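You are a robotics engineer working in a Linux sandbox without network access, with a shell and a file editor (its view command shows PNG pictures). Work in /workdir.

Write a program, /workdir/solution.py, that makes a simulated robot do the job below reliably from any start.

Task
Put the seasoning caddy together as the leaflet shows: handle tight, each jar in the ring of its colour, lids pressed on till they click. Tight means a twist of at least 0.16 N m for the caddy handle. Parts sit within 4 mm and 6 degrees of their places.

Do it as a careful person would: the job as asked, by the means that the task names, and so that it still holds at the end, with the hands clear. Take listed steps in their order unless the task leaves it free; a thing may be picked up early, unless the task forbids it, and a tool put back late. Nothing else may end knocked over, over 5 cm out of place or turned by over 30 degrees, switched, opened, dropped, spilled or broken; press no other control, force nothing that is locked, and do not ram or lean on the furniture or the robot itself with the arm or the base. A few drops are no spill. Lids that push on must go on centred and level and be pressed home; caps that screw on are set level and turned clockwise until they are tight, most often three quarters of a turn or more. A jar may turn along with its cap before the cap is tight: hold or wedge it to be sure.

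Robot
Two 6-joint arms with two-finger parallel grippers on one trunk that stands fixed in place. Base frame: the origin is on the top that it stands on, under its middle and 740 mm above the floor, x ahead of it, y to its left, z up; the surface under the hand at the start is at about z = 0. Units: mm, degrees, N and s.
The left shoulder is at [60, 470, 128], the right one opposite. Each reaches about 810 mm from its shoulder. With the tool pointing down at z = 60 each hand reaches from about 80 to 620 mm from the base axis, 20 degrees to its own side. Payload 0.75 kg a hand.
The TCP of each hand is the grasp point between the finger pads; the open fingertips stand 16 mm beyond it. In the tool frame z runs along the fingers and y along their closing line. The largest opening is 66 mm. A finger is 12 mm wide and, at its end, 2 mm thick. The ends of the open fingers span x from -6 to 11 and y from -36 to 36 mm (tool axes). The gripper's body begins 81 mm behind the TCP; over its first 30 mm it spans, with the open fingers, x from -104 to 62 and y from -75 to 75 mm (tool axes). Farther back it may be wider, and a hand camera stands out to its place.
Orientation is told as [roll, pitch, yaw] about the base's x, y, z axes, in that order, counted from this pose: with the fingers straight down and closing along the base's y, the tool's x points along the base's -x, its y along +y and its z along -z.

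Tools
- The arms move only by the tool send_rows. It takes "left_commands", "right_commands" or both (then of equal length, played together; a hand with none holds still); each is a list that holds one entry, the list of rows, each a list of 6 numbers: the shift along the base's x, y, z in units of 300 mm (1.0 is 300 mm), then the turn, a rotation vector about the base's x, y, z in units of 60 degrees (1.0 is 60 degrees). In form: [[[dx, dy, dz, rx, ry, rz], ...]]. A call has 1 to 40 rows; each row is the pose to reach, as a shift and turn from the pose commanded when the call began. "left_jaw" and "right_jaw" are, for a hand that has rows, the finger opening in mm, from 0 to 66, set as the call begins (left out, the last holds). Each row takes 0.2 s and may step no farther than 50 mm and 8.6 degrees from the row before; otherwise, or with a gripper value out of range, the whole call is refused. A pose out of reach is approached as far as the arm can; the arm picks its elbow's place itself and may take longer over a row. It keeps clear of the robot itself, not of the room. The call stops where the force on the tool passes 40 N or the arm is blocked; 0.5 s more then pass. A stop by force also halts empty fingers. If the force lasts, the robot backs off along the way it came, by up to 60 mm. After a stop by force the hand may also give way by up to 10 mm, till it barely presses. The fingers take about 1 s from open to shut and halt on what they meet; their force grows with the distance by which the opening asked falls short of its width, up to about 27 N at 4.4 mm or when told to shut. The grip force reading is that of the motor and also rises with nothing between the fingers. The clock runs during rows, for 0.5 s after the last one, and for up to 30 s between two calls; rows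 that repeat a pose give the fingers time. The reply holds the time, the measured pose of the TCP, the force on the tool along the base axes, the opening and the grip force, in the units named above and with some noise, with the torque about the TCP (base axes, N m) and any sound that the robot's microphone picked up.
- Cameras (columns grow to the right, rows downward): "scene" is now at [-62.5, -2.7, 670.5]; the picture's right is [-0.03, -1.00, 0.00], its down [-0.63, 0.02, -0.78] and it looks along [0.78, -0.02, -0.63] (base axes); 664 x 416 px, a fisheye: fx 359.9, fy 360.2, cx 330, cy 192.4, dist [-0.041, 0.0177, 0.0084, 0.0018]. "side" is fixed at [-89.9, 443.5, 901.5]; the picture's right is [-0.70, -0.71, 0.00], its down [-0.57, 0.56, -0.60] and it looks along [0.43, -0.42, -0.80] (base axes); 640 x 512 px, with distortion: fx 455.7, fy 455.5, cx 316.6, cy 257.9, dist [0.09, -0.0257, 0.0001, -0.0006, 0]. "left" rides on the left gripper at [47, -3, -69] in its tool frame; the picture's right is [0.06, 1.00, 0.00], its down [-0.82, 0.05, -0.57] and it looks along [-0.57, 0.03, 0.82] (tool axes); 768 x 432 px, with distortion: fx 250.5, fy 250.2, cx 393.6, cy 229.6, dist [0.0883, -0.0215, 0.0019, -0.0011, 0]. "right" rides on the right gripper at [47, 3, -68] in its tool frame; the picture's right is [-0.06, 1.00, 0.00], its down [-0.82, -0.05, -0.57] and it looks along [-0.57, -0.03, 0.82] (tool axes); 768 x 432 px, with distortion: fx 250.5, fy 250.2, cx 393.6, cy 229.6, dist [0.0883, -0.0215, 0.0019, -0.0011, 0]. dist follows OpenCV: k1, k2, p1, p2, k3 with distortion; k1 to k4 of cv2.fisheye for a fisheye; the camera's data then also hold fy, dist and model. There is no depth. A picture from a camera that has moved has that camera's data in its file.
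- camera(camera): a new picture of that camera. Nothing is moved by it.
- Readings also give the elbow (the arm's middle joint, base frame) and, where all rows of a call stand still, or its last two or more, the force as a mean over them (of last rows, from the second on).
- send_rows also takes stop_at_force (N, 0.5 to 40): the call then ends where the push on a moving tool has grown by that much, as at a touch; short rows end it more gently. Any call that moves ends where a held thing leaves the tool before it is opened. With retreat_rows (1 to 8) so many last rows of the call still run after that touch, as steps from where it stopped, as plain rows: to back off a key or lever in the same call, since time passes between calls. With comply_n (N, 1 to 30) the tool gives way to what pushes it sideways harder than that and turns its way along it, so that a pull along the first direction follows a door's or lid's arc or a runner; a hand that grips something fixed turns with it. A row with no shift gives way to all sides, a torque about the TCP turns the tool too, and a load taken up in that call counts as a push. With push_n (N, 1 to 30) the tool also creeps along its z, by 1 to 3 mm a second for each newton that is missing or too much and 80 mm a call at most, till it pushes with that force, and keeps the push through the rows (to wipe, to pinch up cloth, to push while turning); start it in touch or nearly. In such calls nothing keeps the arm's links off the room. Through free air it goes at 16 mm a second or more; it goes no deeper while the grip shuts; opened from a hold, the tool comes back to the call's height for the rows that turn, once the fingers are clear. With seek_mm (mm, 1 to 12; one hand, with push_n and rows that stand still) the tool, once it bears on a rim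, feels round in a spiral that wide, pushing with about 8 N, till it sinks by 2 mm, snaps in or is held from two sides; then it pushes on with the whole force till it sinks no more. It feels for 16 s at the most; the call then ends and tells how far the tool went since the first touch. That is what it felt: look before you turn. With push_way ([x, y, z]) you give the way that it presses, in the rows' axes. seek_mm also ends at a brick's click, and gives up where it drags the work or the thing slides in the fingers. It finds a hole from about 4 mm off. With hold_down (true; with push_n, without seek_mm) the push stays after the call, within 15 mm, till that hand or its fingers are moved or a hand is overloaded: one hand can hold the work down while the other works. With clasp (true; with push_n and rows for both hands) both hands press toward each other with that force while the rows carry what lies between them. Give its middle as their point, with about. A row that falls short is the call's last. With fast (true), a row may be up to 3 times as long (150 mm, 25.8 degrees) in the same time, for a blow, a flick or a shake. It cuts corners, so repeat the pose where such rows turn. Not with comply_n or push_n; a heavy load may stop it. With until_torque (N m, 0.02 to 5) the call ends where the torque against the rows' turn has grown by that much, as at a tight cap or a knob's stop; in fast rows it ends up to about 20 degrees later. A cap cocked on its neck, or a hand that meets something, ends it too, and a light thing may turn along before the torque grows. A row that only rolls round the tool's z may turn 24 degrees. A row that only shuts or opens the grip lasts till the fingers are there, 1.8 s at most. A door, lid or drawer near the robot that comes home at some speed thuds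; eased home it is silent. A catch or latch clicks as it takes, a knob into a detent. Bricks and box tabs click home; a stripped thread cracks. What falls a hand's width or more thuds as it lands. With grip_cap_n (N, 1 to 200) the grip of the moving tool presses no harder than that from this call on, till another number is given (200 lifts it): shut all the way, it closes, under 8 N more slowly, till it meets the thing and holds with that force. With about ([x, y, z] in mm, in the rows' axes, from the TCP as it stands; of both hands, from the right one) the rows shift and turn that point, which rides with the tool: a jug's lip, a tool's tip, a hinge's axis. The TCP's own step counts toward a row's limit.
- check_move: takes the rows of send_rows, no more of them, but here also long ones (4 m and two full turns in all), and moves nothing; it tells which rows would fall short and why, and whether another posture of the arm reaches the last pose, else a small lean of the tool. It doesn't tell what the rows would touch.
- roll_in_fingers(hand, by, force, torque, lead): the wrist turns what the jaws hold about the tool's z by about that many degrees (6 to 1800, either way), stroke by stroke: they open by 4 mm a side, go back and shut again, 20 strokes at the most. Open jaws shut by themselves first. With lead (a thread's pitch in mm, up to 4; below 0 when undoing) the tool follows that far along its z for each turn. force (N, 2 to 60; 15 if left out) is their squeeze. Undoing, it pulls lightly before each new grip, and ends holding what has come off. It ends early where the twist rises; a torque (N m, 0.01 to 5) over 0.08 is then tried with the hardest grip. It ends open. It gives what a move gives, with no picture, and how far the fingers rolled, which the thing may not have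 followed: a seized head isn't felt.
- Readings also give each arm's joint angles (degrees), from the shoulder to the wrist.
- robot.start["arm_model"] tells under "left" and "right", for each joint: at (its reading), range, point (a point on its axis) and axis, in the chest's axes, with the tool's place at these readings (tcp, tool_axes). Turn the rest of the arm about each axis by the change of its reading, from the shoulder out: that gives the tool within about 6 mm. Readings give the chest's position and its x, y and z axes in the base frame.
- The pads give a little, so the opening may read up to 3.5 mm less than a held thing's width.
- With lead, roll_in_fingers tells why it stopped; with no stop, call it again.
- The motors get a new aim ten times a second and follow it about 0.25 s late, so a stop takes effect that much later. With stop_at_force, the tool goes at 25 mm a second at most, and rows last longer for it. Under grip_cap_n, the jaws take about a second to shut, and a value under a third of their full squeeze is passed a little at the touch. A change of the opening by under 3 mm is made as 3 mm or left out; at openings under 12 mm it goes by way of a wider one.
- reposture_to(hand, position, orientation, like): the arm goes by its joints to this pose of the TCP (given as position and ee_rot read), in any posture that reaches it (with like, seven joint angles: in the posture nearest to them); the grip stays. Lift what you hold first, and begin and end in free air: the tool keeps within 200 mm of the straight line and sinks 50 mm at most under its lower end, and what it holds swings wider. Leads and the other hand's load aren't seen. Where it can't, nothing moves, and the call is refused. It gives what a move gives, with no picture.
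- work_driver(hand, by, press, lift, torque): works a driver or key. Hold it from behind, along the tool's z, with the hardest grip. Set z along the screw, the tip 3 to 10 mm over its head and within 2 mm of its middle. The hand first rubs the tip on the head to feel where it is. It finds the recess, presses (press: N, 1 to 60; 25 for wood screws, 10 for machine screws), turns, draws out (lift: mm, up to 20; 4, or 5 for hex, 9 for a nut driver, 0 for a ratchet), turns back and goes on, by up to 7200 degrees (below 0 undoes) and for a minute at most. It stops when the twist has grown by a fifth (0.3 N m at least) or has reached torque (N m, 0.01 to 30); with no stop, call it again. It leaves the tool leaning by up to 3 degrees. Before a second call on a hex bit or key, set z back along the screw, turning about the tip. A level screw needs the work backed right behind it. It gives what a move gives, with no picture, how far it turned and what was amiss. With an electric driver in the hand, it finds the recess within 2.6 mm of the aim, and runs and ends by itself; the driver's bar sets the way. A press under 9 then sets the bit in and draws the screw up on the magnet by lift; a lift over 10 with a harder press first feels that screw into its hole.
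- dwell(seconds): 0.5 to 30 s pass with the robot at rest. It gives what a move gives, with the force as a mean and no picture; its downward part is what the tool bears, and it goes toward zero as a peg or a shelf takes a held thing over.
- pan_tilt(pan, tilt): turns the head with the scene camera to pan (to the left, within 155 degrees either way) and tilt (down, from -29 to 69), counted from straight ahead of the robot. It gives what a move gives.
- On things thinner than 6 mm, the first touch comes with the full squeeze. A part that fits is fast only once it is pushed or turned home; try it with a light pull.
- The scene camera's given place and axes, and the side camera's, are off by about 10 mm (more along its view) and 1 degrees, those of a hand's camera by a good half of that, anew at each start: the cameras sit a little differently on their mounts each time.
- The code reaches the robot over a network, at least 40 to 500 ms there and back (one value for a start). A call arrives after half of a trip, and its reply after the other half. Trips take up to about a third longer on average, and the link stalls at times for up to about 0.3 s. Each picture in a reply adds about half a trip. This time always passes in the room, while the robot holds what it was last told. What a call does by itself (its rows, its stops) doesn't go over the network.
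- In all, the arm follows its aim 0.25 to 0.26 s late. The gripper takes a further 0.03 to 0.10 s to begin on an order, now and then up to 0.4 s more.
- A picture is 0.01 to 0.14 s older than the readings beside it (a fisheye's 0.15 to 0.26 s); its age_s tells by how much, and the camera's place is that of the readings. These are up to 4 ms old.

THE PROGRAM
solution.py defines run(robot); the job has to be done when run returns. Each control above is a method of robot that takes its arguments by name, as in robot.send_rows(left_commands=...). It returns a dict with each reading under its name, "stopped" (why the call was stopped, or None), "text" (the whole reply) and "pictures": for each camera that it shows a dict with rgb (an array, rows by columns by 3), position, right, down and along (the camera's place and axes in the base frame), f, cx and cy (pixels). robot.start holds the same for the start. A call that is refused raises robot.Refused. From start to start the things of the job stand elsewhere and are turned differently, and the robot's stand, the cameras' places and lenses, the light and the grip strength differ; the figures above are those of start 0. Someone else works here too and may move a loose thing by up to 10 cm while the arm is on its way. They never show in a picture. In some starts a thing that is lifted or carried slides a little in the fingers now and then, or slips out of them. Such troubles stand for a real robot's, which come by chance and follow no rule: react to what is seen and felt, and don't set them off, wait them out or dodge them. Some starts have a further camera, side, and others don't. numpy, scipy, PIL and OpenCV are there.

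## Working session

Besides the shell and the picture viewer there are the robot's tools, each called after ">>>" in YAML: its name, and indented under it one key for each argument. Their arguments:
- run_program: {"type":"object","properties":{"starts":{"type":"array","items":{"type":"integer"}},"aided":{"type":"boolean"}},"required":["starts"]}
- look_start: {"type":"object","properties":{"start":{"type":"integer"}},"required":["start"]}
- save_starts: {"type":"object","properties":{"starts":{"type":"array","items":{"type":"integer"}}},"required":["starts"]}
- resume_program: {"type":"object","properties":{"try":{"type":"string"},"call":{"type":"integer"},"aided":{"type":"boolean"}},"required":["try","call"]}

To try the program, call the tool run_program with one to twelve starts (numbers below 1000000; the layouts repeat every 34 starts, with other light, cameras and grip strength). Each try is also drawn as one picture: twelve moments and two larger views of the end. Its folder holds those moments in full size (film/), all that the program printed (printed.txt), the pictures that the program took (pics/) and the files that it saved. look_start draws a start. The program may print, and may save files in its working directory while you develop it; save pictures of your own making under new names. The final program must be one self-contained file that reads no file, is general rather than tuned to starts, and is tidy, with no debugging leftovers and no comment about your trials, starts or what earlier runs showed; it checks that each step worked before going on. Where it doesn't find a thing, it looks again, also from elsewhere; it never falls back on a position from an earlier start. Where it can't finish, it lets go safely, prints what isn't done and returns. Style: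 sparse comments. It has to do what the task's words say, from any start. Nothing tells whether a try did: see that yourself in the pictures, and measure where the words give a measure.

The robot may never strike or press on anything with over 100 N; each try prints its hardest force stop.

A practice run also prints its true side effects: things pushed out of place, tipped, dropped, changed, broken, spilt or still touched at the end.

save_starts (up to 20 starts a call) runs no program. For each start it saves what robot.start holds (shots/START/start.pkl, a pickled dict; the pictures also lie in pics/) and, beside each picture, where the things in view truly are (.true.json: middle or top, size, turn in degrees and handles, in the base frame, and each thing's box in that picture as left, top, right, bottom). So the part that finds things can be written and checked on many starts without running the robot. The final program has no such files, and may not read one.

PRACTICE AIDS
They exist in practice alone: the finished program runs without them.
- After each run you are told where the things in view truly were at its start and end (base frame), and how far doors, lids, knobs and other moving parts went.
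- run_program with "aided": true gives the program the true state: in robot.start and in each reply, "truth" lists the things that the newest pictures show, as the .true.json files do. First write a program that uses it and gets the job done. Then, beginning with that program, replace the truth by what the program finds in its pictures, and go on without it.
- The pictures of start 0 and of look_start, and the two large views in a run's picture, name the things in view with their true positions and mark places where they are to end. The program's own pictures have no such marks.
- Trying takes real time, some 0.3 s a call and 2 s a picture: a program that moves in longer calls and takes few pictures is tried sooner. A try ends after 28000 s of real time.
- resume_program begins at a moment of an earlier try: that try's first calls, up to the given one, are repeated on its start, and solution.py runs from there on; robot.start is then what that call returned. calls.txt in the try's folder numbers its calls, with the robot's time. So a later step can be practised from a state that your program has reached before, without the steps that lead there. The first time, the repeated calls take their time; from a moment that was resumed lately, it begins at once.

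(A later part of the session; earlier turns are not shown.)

>>> run_program:
  starts: [0,1,2,3,4,8,12,31]
  aided: true

```text
start 0: the program ran to its end; ended at 1109 s after 718 calls; force stops 0; side effects: none; picture: runs/025_start0/film.png
truly, at the start (base frame, mm): caddy base middle [329.0, -18.0, 31.0], turned -103.0 degrees; brass spacer middle [136.0, 352.0, 13.0], turned -115.0 degrees; brass spacer middle [497.0, 208.0, 8.0], turned -92.0 degrees; brass spacer middle [501.0, 424.0, 8.0], turned -59.0 degrees; brass spacer middle [450.0, 368.0, 23.0], turned 4.0 degrees; jar holder plate middle [352.0, 246.0, 23.0], turned -93.0 degrees; chilli flake jar middle [340.0, -192.0, 43.0], turned -90.0 degrees; seasoning spoon middle [420.0, -210.0, 65.0], turned -90.0 degrees; sugar jar middle [327.0, -273.0, 43.0], turned 36.0 degrees; seasoning spoon middle [420.0, -280.0, 65.0], turned -90.0 degrees; peanut jar middle [340.0, -356.0, 43.0], turned -90.0 degrees; seasoning spoon middle [420.0, -350.0, 65.0], turned -90.0 degrees; green chilli jar middle [504.0, -393.0, 33.0], turned 79.0 degrees; seasoning spoon middle [420.0, -420.0, 65.0], turned -90.0 degrees; caddy handle middle [554.0, 398.0, 12.0], turned 71.0 degrees; jar lid middle [149.0, -112.0, 13.0], turned 25.0 degrees
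truly, at the end (base frame, mm): caddy base middle [328.0, -18.0, 31.0], turned -102.0 degrees; brass spacer middle [423.0, 43.0, 31.0], turned -39.0 degrees; brass spacer middle [268.0, 77.0, 31.0], turned -117.0 degrees; brass spacer middle [232.0, -79.0, 31.0], turned -168.0 degrees; brass spacer middle [389.0, -114.0, 31.0], turned -78.0 degrees; jar holder plate middle [328.0, -19.0, 37.0], turned -102.0 degrees; chilli flake jar middle [297.0, 32.0, 51.0], turned -117.0 degrees; seasoning spoon middle [344.0, 53.0, 73.0], turned 167.0 degrees; sugar jar middle [279.0, -52.0, 51.0], turned -21.0 degrees; seasoning spoon middle [400.0, -35.0, 73.0], turned 78.0 degrees; peanut jar middle [379.0, 12.0, 51.0], turned -39.0 degrees; seasoning spoon middle [313.0, -91.0, 73.0], turned -11.0 degrees; green chilli jar middle [361.0, -69.0, 51.0], turned 157.0 degrees; seasoning spoon middle [255.0, -4.0, 73.0], turned 79.0 degrees; caddy handle middle [328.0, -18.0, 97.0], turned 154.0 degrees; jar lid middle [379.0, 12.0, 91.0], turned 74.0 degrees

start 1: the program ran to its end; ended at 1792 s after 1018 calls; force stops 0; side effects: none; picture: runs/025_start1/film.png
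truly, at the start (base frame, mm): caddy base middle [313.0, -115.0, 31.0], turned -94.0 degrees; brass spacer middle [181.0, 233.0, 8.0], turned 100.0 degrees; brass spacer middle [449.0, 300.0, 23.0], turned -169.0 degrees; brass spacer middle [217.0, 38.0, 23.0], turned 118.0 degrees; brass spacer middle [514.0, 283.0, 13.0], turned -101.0 degrees; jar holder plate middle [367.0, 122.0, 23.0], turned 14.0 degrees; chilli flake jar middle [164.0, -43.0, 33.0], turned -175.0 degrees; seasoning spoon middle [420.0, -310.0, 65.0], turned -90.0 degrees; sugar jar middle [340.0, -374.0, 43.0], turned -90.0 degrees; seasoning spoon middle [420.0, -380.0, 65.0], turned -90.0 degrees; peanut jar middle [340.0, -456.0, 43.0], turned -90.0 degrees; seasoning spoon middle [420.0, -450.0, 65.0], turned -90.0 degrees; green chilli jar middle [202.0, -618.0, 33.0], turned 20.0 degrees; seasoning spoon middle [420.0, -520.0, 65.0], turned -90.0 degrees; caddy handle middle [149.0, 317.0, 12.0], turned 49.0 degrees; jar lid middle [315.0, -294.0, 23.0], turned 144.0 degrees
truly, at the end (base frame, mm): caddy base middle [313.0, -115.0, 31.0], turned -94.0 degrees; brass spacer middle [239.0, -29.0, 31.0], turned 104.0 degrees; brass spacer middle [399.0, -40.0, 31.0], turned 162.0 degrees; brass spacer middle [387.0, -200.0, 31.0], turned 83.0 degrees; brass spacer middle [228.0, -189.0, 31.0], turned -133.0 degrees; jar holder plate middle [314.0, -116.0, 37.0], turned -94.0 degrees; chilli flake jar middle [273.0, -71.0, 51.0], turned 151.0 degrees; seasoning spoon middle [423.0, -471.0, 43.0], turned -146.0 degrees; sugar jar middle [268.0, -154.0, 51.0], turned 0.0 degrees; seasoning spoon middle [308.0, -191.0, 73.0], turned -4.0 degrees; peanut jar middle [357.0, -76.0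, 51.0], turned -30.0 degrees; seasoning spoon middle [388.0, -121.0, 73.0], turned 87.0 degrees; green chilli jar middle [352.0, -159.0, 51.0], turned 109.0 degrees; seasoning spoon middle [319.0, -42.0, 73.0], turned 180.0 degrees; caddy handle middle [313.0, -115.0, 97.0], turned 95.0 degrees; jar lid middle [352.0, -159.0, 91.0], turned -160.0 degrees
Can't go on: a spoon is missing
Not done: 1 x spoon

start 2: the program ran to its end; ended at 1936 s after 904 calls; force stops 0; side effects: none; picture: runs/025_start2/film.png
truly, at the start (base frame, mm): caddy base middle [259.0, -134.0, 31.0], turned -92.0 degrees; brass spacer middle [229.0, 233.0, 23.0], turned 41.0 degrees; brass spacer middle [161.0, 20.0, 13.0], turned 18.0 degrees; brass spacer middle [212.0, -22.0, 8.0], turned -1.0 degrees; brass spacer middle [159.0, 315.0, 13.0], turned -58.0 degrees; jar holder plate middle [325.0, 110.0, 23.0], turned -90.0 degrees; chilli flake jar middle [500.0, -430.0, 33.0], turned 58.0 degrees; seasoning spoon middle [420.0, -310.0, 65.0], turned -90.0 degrees; sugar jar middle [358.0, -368.0, 43.0], turned 30.0 degrees; seasoning spoon middle [420.0, -380.0, 65.0], turned -90.0 degrees; peanut jar middle [340.0, -456.0, 43.0], turned -90.0 degrees; seasoning spoon middle [420.0, -450.0, 65.0], turned -90.0 degrees; green chilli jar middle [264.0, -633.0, 33.0], turned 106.0 degrees; seasoning spoon middle [420.0, -520.0, 65.0], turned -90.0 degrees; caddy handle middle [511.0, 241.0, 12.0], turned 45.0 degrees; jar lid middle [177.0, -285.0, 15.0], turned -121.0 degrees
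truly, at the end (base frame, mm): caddy base middle [259.0, -134.0, 31.0], turned -92.0 degrees; brass spacer middle [177.0, -211.0, 31.0], turned 26.0 degrees; brass spacer middle [337.0, -216.0, 31.0], turned -14.0 degrees; brass spacer middle [182.0, -51.0, 31.0], turned 11.0 degrees; brass spacer middle [342.0, -57.0, 31.0], turned -61.0 degrees; jar holder plate middle [259.0, -133.0, 37.0], turned -92.0 degrees; chilli flake jar middle [500.0, -430.0, 33.0], turned 58.0 degrees; seasoning spoon middle [420.0, -310.0, 65.0], turned -90.0 degrees; sugar jar middle [358.0, -368.0, 43.0], turned 30.0 degrees; seasoning spoon middle [420.0, -380.0, 65.0], turned -90.0 degrees; peanut jar middle [340.0, -456.0, 43.0], turned -90.0 degrees; seasoning spoon middle [420.0, -450.0, 65.0], turned -90.0 degrees; green chilli jar middle [264.0, -633.0, 33.0], turned 106.0 degrees; seasoning spoon middle [420.0, -520.0, 65.0], turned -90.0 degrees; caddy handle middle [281.0, -115.0, 95.0], turned 11.0 degrees; jar lid middle [177.0, -285.0, 15.0], turned -121.0 degrees
Can't go on: a handle is missing
Not done: 1 x handle
Not done: 4 x jar
Not done: 4 x lid
Not done: 4 x spoon
Not done: the handle isn't tight

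start 3: the program ran to its end; ended at 1477 s after 933 calls; force stops 0; side effects: none; picture: runs/025_start3/film.png
truly, at the start (base frame, mm): caddy base middle [299.0, 25.0, 31.0], turned -85.0 degrees; brass spacer middle [230.0, 410.0, 23.0], turned 90.0 degrees; brass spacer middle [495.0, 301.0, 13.0], turned -51.0 degrees; brass spacer middle [371.0, 456.0, 13.0], turned 1.0 degrees; brass spacer middle [508.0, 380.0, 13.0], turned 49.0 degrees; jar holder plate middle [279.0, 268.0, 23.0], turned 110.0 degrees; chilli flake jar middle [297.0, -131.0, 43.0], turned 12.0 degrees; seasoning spoon middle [420.0, -160.0, 65.0], turned -90.0 degrees; sugar jar middle [320.0, -215.0, 43.0], turned 115.0 degrees; seasoning spoon middle [420.0, -230.0, 65.0], turned -90.0 degrees; peanut jar middle [283.0, -313.0, 43.0], turned 175.0 degrees; seasoning spoon middle [420.0, -300.0, 65.0], turned -90.0 degrees; green chilli jar middle [373.0, -324.0, 43.0], turned -84.0 degrees; seasoning spoon middle [420.0, -370.0, 65.0], turned -90.0 degrees; caddy handle middle [459.0, 322.0, 19.0], turned -6.0 degrees; jar lid middle [192.0, -136.0, 21.0], turned -60.0 degrees
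truly, at the end (base frame, mm): caddy base middle [298.0, 27.0, 31.0], turned -87.0 degrees; brass spacer middle [383.0, -48.0, 31.0], turned 28.0 degrees; brass spacer middle [223.0, -58.0, 31.0], turned -25.0 degrees; brass spacer middle [213.0, 103.0, 31.0], turned -71.0 degrees; brass spacer middle [373.0, 112.0, 31.0], turned 7.0 degrees; jar holder plate middle [298.0, 27.0, 37.0], turned -87.0 degrees; chilli flake jar middle [253.0, 68.0, 51.0], turned -10.0 degrees; seasoning spoon middle [420.0, -160.0, 65.0], turned -90.0 degrees; sugar jar middle [259.0, -17.0, 51.0], turned 43.0 degrees; seasoning spoon middle [419.0, -370.0, 65.0], turned -89.0 degrees; peanut jar middle [338.0, 71.0, 51.0], turned -65.0 degrees; seasoning spoon middle [419.0, -300.0, 65.0], turned -90.0 degrees; green chilli jar middle [343.0, -11.0, 51.0], turned -81.0 degrees; seasoning spoon middle [125.0, 138.0, 5.0], turned -152.0 degrees; caddy handle middle [298.0, 27.0, 97.0], turned 1.0 degrees; jar lid middle [338.0, 71.0, 91.0], turned -161.0 degrees
Can't go on: the plate is not to be seen
Not done: 4 x spoon

start 4: the program ran to its end; ended at 732 s after 476 calls; force stops 0; side effects: caddy lid is still touched; picture: runs/025_start4/film.png
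truly, at the start (base frame, mm): caddy base middle [293.0, 32.0, 31.0], turned -92.0 degrees; brass spacer middle [175.0, 429.0, 8.0], turned 88.0 degrees; brass spacer middle [201.0, 335.0, 23.0], turned -91.0 degrees; brass spacer middle [310.0, 481.0, 8.0], turned 177.0 degrees; brass spacer middle [492.0, 370.0, 13.0], turned -97.0 degrees; jar holder plate middle [317.0, 279.0, 23.0], turned -93.0 degrees; chilli flake jar middle [449.0, -73.0, 38.0], turned 70.0 degrees; seasoning spoon middle [423.0, -152.0, 65.0], turned -82.0 degrees; sugar jar middle [360.0, -220.0, 43.0], turned -32.0 degrees; seasoning spoon middle [434.0, -221.0, 65.0], turned -82.0 degrees; peanut jar middle [366.0, -308.0, 43.0], turned -82.0 degrees; seasoning spoon middle [444.0, -290.0, 65.0], turned -82.0 degrees; green chilli jar middle [432.0, -435.0, 39.0], turned -107.0 degrees; seasoning spoon middle [454.0, -359.0, 65.0], turned -82.0 degrees; caddy handle middle [462.0, 491.0, 12.0], turned 110.0 degrees; jar lid middle [344.0, -132.0, 23.0], turned 79.0 degrees
truly, at the end (base frame, mm): caddy base middle [292.0, 32.0, 31.0], turned -92.0 degrees; brass spacer middle [216.0, 115.0, 31.0], turned 14.0 degrees; brass spacer middle [209.0, -45.0, 31.0], turned 40.0 degrees; brass spacer middle [368.0, -51.0, 31.0], turned -80.0 degrees; jar holder plate middle [292.0, 31.0, 37.0], turned -92.0 degrees; chilli flake jar middle [252.0, 76.0, 51.0], turned 103.0 degrees; seasoning spoon middle [423.0, -152.0, 65.0], turned -82.0 degrees; sugar jar middle [248.0, -9.0, 51.0], turned -21.0 degrees; seasoning spoon middle [434.0, -221.0, 65.0], turned -82.0 degrees; peanut jar middle [336.0, 72.0, 51.0], turned 142.0 degrees; seasoning spoon middle [444.0, -290.0, 65.0], turned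 -82.0 degrees; green chilli jar middle [331.0, -12.0, 51.0], turned -57.0 degrees; seasoning spoon middle [454.0, -359.0, 65.0], turned -82.0 degrees; caddy handle middle [292.0, 32.0, 97.0], turned 83.0 degrees; jar lid middle [344.0, -132.0, 23.0], turned 79.0 degrees; jar lid middle [145.0, 91.0, 63.0], turned -106.0 degrees
Can't go on: no free way for the hand
The right hand: no free way for the hand
The right hand: no free way for the hand
The right hand: no free way for the hand
Not done: 4 x lid
Not done: 4 x spoon

start 8: the program ran to its end; ended at 976 s after 592 calls; force stops 9, the hardest at 47 N; side effects: caddy lid is still touched; picture: runs/025_start8/film.png
truly, at the start (base frame, mm): caddy base middle [287.0, 76.0, 31.0], turned -94.0 degrees; brass spacer middle [189.0, 428.0, 23.0], turned 170.0 degrees; brass spacer middle [493.0, 376.0, 13.0], turned 133.0 degrees; brass spacer middle [463.0, 260.0, 13.0], turned 10.0 degrees; brass spacer middle [200.0, 529.0, 8.0], turned 176.0 degrees; jar holder plate middle [301.0, 320.0, 23.0], turned -94.0 degrees; chilli flake jar middle [477.0, -233.0, 33.0], turned -94.0 degrees; seasoning spoon middle [420.0, -110.0, 65.0], turned -90.0 degrees; sugar jar middle [340.0, -174.0, 43.0], turned -90.0 degrees; seasoning spoon middle [420.0, -180.0, 65.0], turned -90.0 degrees; peanut jar middle [340.0, -256.0, 43.0], turned -90.0 degrees; seasoning spoon middle [420.0, -250.0, 65.0], turned -90.0 degrees; green chilli jar middle [296.0, -419.0, 33.0], turned -41.0 degrees; seasoning spoon middle [420.0, -320.0, 65.0], turned -90.0 degrees; caddy handle middle [378.0, 501.0, 19.0], turned 156.0 degrees; jar lid middle [451.0, 14.0, 13.0], turned -160.0 degrees
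truly, at the end (base frame, mm): caddy base middle [287.0, 76.0, 31.0], turned -94.0 degrees; brass spacer middle [213.0, 162.0, 31.0], turned 121.0 degrees; brass spacer middle [361.0, -9.0, 31.0], turned 98.0 degrees; brass spacer middle [372.0, 150.0, 31.0], turned -10.0 degrees; brass spacer middle [202.0, 1.0, 31.0], turned 129.0 degrees; jar holder plate middle [288.0, 76.0, 37.0], turned -94.0 degrees; chilli flake jar middle [248.0, 121.0, 51.0], turned -23.0 degrees; seasoning spoon middle [420.0, -110.0, 65.0], turned -90.0 degrees; sugar jar middle [243.0, 37.0, 51.0], turned 10.0 degrees; seasoning spoon middle [420.0, -180.0, 65.0], turned -90.0 degrees; peanut jar middle [293.0, -388.0, 199.0], turned 98.0 degrees; seasoning spoon middle [420.0, -250.0, 65.0], turned -90.0 degrees; green chilli jar middle [327.0, 30.0, 51.0], turned -105.0 degrees; seasoning spoon middle [420.0, -320.0, 65.0], turned -90.0 degrees; caddy handle middle [287.0, 76.0, 97.0], turned 79.0 degrees; jar lid middle [248.0, 121.0, 91.0], turned -180.0 degrees
Can't go on: the hand was stopped: stopped in row 4 (right hand): the force on the tool passed its limit at 47 N (the readings are from after the stop); the commanded pose is now the measured one
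The right hand: the hand was stopped: stopped in row 4 (right hand): the force on the tool passed its limit at 43 N (the readings are from after the stop); the commanded pose is now the measured one
The right hand: the hand was stopped: stopped in row 4 (right hand): the force on the tool passed its limit at 42 N (the readings are from after the stop); the commanded pose is now the measured one
Not done: 3 x lid
Not done: 4 x spoon

start 12: the program ran to its end; ended at 1060 s after 706 calls; force stops 0; side effects: none; picture: runs/025_start12/film.png
truly, at the start (base frame, mm): caddy base middle [298.0, -43.0, 31.0], turned -89.0 degrees; brass spacer middle [183.0, 380.0, 13.0], turned -114.0 degrees; brass spacer middle [151.0, 189.0, 13.0], turned -55.0 degrees; brass spacer middle [499.0, 281.0, 13.0], turned 17.0 degrees; brass spacer middle [201.0, 186.0, 13.0], turned 144.0 degrees; jar holder plate middle [337.0, 202.0, 23.0], turned -89.0 degrees; chilli flake jar middle [518.0, -318.0, 33.0], turned 146.0 degrees; seasoning spoon middle [420.0, -210.0, 65.0], turned -90.0 degrees; sugar jar middle [340.0, -274.0, 43.0], turned -90.0 degrees; seasoning spoon middle [420.0, -280.0, 65.0], turned -90.0 degrees; peanut jar middle [367.0, -354.0, 43.0], turned 114.0 degrees; seasoning spoon middle [420.0, -350.0, 65.0], turned -90.0 degrees; green chilli jar middle [329.0, -527.0, 33.0], turned -128.0 degrees; seasoning spoon middle [420.0, -420.0, 65.0], turned -90.0 degrees; caddy handle middle [499.0, 390.0, 12.0], turned -12.0 degrees; jar lid middle [241.0, -378.0, 23.0], turned 13.0 degrees
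truly, at the end (base frame, mm): caddy base middle [298.0, -42.0, 31.0], turned -89.0 degrees; brass spacer middle [379.0, -121.0, 31.0], turned -116.0 degrees; brass spacer middle [218.0, -123.0, 31.0], turned 9.0 degrees; brass spacer middle [377.0, 39.0, 31.0], turned 156.0 degrees; jar holder plate middle [297.0, -43.0, 37.0], turned -89.0 degrees; chilli flake jar middle [254.0, 0.0, 51.0], turned 114.0 degrees; seasoning spoon middle [298.0, -117.0, 73.0], turned -2.0 degrees; sugar jar middle [256.0, -84.0, 51.0], turned -105.0 degrees; seasoning spoon middle [223.0, -43.0, 73.0], turned -90.0 degrees; peanut jar middle [338.0, -1.0, 51.0], turned 165.0 degrees; seasoning spoon middle [371.0, -41.0, 73.0], turned 90.0 degrees; green chilli jar middle [340.0, -83.0, 51.0], turned -23.0 degrees; seasoning spoon middle [296.0, 32.0, 73.0], turned -179.0 degrees; caddy handle middle [298.0, -42.0, 97.0], turned 52.0 degrees; jar lid middle [338.0, -1.0, 91.0], turned 73.0 degrees; jar lid middle [340.0, -83.0, 91.0], turned -142.0 degrees

start 31: the program ran to its end; ended at 1858 s after 907 calls; force stops 0; side effects: none; picture: runs/025_start31/film.png
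truly, at the start (base frame, mm): caddy base middle [310.0, -221.0, 31.0], turned 178.0 degrees; brass spacer middle [198.0, 182.0, 23.0], turned 168.0 degrees; brass spacer middle [183.0, -157.0, 13.0], turned -7.0 degrees; brass spacer middle [286.0, 206.0, 8.0], turned -3.0 degrees; brass spacer middle [386.0, 223.0, 13.0], turned -53.0 degrees; jar holder plate middle [309.0, 6.0, 23.0], turned -91.0 degrees; chilli flake jar middle [485.0, -576.0, 33.0], turned -173.0 degrees; seasoning spoon middle [420.0, -410.0, 65.0], turned -90.0 degrees; sugar jar middle [340.0, -474.0, 43.0], turned -90.0 degrees; seasoning spoon middle [420.0, -480.0, 65.0], turned -90.0 degrees; peanut jar middle [307.0, -558.0, 43.0], turned -74.0 degrees; seasoning spoon middle [420.0, -550.0, 65.0], turned -90.0 degrees; green chilli jar middle [151.0, -663.0, 33.0], turned 1.0 degrees; seasoning spoon middle [420.0, -620.0, 65.0], turned -90.0 degrees; caddy handle middle [447.0, 140.0, 17.0], turned 32.0 degrees; jar lid middle [142.0, -347.0, 13.0], turned -31.0 degrees
truly, at the end (base frame, mm): caddy base middle [310.0, -221.0, 31.0], turned 178.0 degrees; brass spacer middle [393.0, -143.0, 31.0], turned 110.0 degrees; brass spacer middle [388.0, -303.0, 31.0], turned -52.0 degrees; brass spacer middle [228.0, -298.0, 31.0], turned 14.0 degrees; brass spacer middle [232.0, -139.0, 31.0], turned -96.0 degrees; jar holder plate middle [311.0, -220.0, 37.0], turned -92.0 degrees; chilli flake jar middle [485.0, -576.0, 33.0], turned -173.0 degrees; seasoning spoon middle [420.0, -410.0, 65.0], turned -90.0 degrees; sugar jar middle [340.0, -474.0, 43.0], turned -90.0 degrees; seasoning spoon middle [420.0, -480.0, 65.0], turned -90.0 degrees; peanut jar middle [307.0, -558.0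, 43.0], turned -74.0 degrees; seasoning spoon middle [420.0, -550.0, 65.0], turned -90.0 degrees; green chilli jar middle [151.0, -663.0, 33.0], turned 1.0 degrees; seasoning spoon middle [420.0, -620.0, 65.0], turned -90.0 degrees; caddy handle middle [325.0, -221.0, 101.0], turned 174.0 degrees; jar lid middle [142.0, -347.0, 13.0], turned -31.0 degrees
Can't go on: the handle is not where it was thought to be
Not done: 1 x handle
Not done: 4 x jar
Not done: 4 x lid
Not done: 4 x spoon
Not done: the handle isn't tight
```

```bash
cd /workdir && ls && wc -l src/* && ls runs | tail -20
```

```text
build.py
dev
mk.py
pics
runs
shots
solution.py
src
src_bak_023
start0
view
  120 src/a_geom.py
  207 src/b_arm.py
  202 src/c_view.py
  178 src/d_shapes.py
   81 src/e_rig.py
   55 src/f_room.py
  112 src/g_cell.py
  162 src/h_find.py
  254 src/i_scout.py
  288 src/j_hands.py
  169 src/k_job.py
 1828 total
018_start5
019_start5
020_start5
021_start5
022_start5
023_start5
024_start0
024_start1
024_start12
024_start3
024_start5
024_start8
025_start0
025_start1
025_start12
025_start2
025_start3
025_start31
025_start4
025_start8
```

```bash
cd /workdir && cat src/k_job*
```

```text
# ---------------------------------------------------------------- the job

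TIGHT = 0.18  # N m, with a margin


class Job(Hands):
    def __init__(self, robot):
        super().__init__(robot)
        self.twist, self.grudges = 0.0, {kind: np.zeros((2, len(grip.holds))) for kind, grip in GRIPS.items()}
        self.kept = {}  #DBG

    def insist(self, step, tries):
        """Repeats a step till it tells that it is through, and mends what goes wrong."""
        trouble, faults = None, 0
        for _ in range(tries):
            try:
                if trouble:
                    self.recover(trouble.doubted)
                trouble = None
                checkpoint(self)  #DBG
                if step():
                    return
            except Retry as why:
                dbg('RETRY', why)  #DBG
                trouble, faults = why, faults + 1
                if faults > 7:
                    break
        raise GiveUp(trouble or "too many tries")

    def fill(self, kind, seats):
        """Moves one thing of this kind toward its seat; tells whether all seats are filled."""
        self.find_all(kind)
        for thing in self.all_of(kind):
            if thing.seat in seats and not thing.seat.thing and thing.seat.holds(thing):
                thing.seat.thing, thing.done = thing, True
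                dbg('DONE', thing.name, apart(thing.pose, thing.seat.pose)[:3], self.arms[0].clock, self.arms[1].clock)  #DBG
        if all(seat.thing for seat in seats):
            return True
        thing, seat = self.next_pair(kind, [seat for seat in seats if not seat.thing])
        if kind is not LID and seat.holds(thing):
            thing.seat = seat
        else:
            self.move(*self.plan(thing, seat))
        return False

    def move(self, thing, side, choice, seat):
        """Takes a thing and puts it on a seat. A hold that fails is the less liked from then on."""
        arm, hold = self.arms[side], GRIPS[thing.kind].holds[choice]
        if thing is self.plate and seat.on:
            self.travel(arm, shifted(seat.pose @ hold, 60 * UP), 66)
            self.check_caddy(self.shoot(arm))
        try:
            self.take(arm, thing, hold)
            self.put(arm, seat)
        except Retry:
            self.grudges[thing.kind][side] += 1 + 4 * (np.arange(len(GRIPS[thing.kind].holds)) == choice)
            raise

    def next_pair(self, kind, seats):
        """The seat that is hardest to fill, and the handiest thing for it."""
        things = [thing for thing in self.all_of(kind) if not thing.done]
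        takes = [self.take_costs(thing) for thing in things]
        pairs = []
        for seat in seats:
            puts, occupant = self.put_costs(kind, seat, things), self.occupant(kind, seat)
            options = [(min((take + puts).min(), 14 + take.min() + puts.min(), 999), i) for i, take in enumerate(takes)
                       if seat.colour in (None, things[i].colour) and occupant in (None, things[i])]
            if options:
                cost, i = min(options)
                pairs.append((cost if cost < 999 else -1, things[i], seat))
        if not pairs:
            raise Retry("a " + kind.name + " is missing")
        return max(pairs, key=lambda pair: pair[0])[1:]

    def set_down(self, arm):
        """Puts the load on the handiest spare place."""
        thing = arm.load
        seats = self.spare_seats(thing, [arm.shoulder])
        costs = [self.costs(arm, thing.kind, seat.pose, [thing], inverse(arm.grip)[None]).min() + 50 * (seat.on in (self.base, self.plate))
                 for seat in seats]
        if not np.isfinite(min(costs, default=np.inf)):
            raise Retry("there is no room to set down the " + thing.name)
        self.put(arm, seats[np.argmin(costs)])

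    def free_hand(self, arm):
        if arm.load:
            self.set_down(arm)
        elif not arm.parked:
            arm.set_jaw(max(arm.width, 30) + 10)
            arm.rise(40)

    def recover(self, doubted):
        for arm in self.arms:
            self.free_hand(arm)
        if doubted in (self.plate, self.base):
            self.find_large(doubted)
        elif doubted in self.things:
            self.find_again(doubted)

    def tighten(self):
        """Screws the handle down stroke by stroke, bearing on it so that the base stays; tells whether it is tight."""
        handle, hold = self.all_of(HANDLE)[0], pose(DOWNWARD, 86 * UP)
        arm = min(self.arms, key=lambda arm: self.costs(arm, HANDLE, handle.pose, [handle], hold[None]).min())
        self.reach_for(arm, handle, hold)
        arm.roll_to(-164)
        friction = np.mean([arm.roll_to(angle) for angle in range(-159, -143, 3)])
        for stroke in range(9):
            self.shut(arm, handle, 27.5)
            arm.sink(1.5)
            twist = 0.0
            while arm.meant[5] < 136 and twist < 0.5 * TIGHT:
                if arm.roll_to(arm.meant[5] + 16) - friction > 0.6 * TIGHT:
                    twist = np.mean([arm.roll_to(arm.meant[5] + 2) for _ in range(6)][1:]) - friction
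                    dbg('  twist', stroke, arm.q[5], friction, twist, arm.force)  #DBG
            arm.set_jaw(46)
            arm.sink(-0.8)
            self.twist = max(self.twist, twist)
            self.check_caddy(self.shoot(arm))
            if self.twist >= TIGHT:
                break
            arm.roll_to(-144)
        arm.rise(HOVER)
        handle.pose = self.base.pose @ flat(0, 0, PLATE_TOP)
        return self.twist >= TIGHT

    def steps(self):
        """The leaflet's steps: a kind of thing and its seats."""
        yield SPACER, [Seat(self.base, flat(*pin, BOARD_TOP), 36) for pin in PINS]
        yield PLATE, [Seat(self.base, flat(0, 0, PLATE_TOP), 10, 1.2)]
        yield HANDLE, [Seat(self.base, flat(0, 0, PLATE_TOP + 4), 8, 1.3)]
        yield JAR, [Seat(self.plate, flat(*ring, -WELL), WELL, 1.5, colour) for colour, ring in self.rings.items()]
        yield LID, [Seat(jar, flat(0, 0, 63), 3.5) for jar in self.all_of(JAR)]
        yield SPOON, [Seat(self.plate, flat(*hole, -WELL, bearing(hole)), WELL, 1.0) for hole in SPOON_HOLES]

    def work(self):
        for kind, seats in self.steps():
            seats = self.kept.setdefault(kind, seats)  #DBG
            if kind is SPOON:
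                self.spoon_seats = self.spoon_seats[:4] + seats
            self.insist(lambda: self.fill(kind, seats), 8 + 4 * len(seats))
            if kind is HANDLE:
                if self.twist >= TIGHT: continue  #DBG
                self.insist(self.tighten, 3)

    def wind_up(self):
        """Frees the hands, takes them out of the way and tells what isn't done."""
        for step, arm in itertools.product((self.free_hand, self.free_hand, self.park), self.arms):
            try:
                if arm.load or step == self.park:
                    step(arm)
            except Retry as why:
                print(f"The {arm.side} hand: {why}")
        for kind in (SPACER, PLATE, HANDLE, JAR, LID, SPOON):
            short = max(self.LOOSE.count(kind), 1) - sum(thing.done for thing in self.all_of(kind))
            if short:
                print(f"Not done: {short} x {kind.name}")
        if self.twist < TIGHT:
            print("Not done: the handle isn't tight")


def run(robot):
    job = Job(robot)
    try:
        job.take_stock()
        job.work()
    except (GiveUp, Retry) as why:
        print("Can't go on:", why)
    finally:
        job.wind_up()
```

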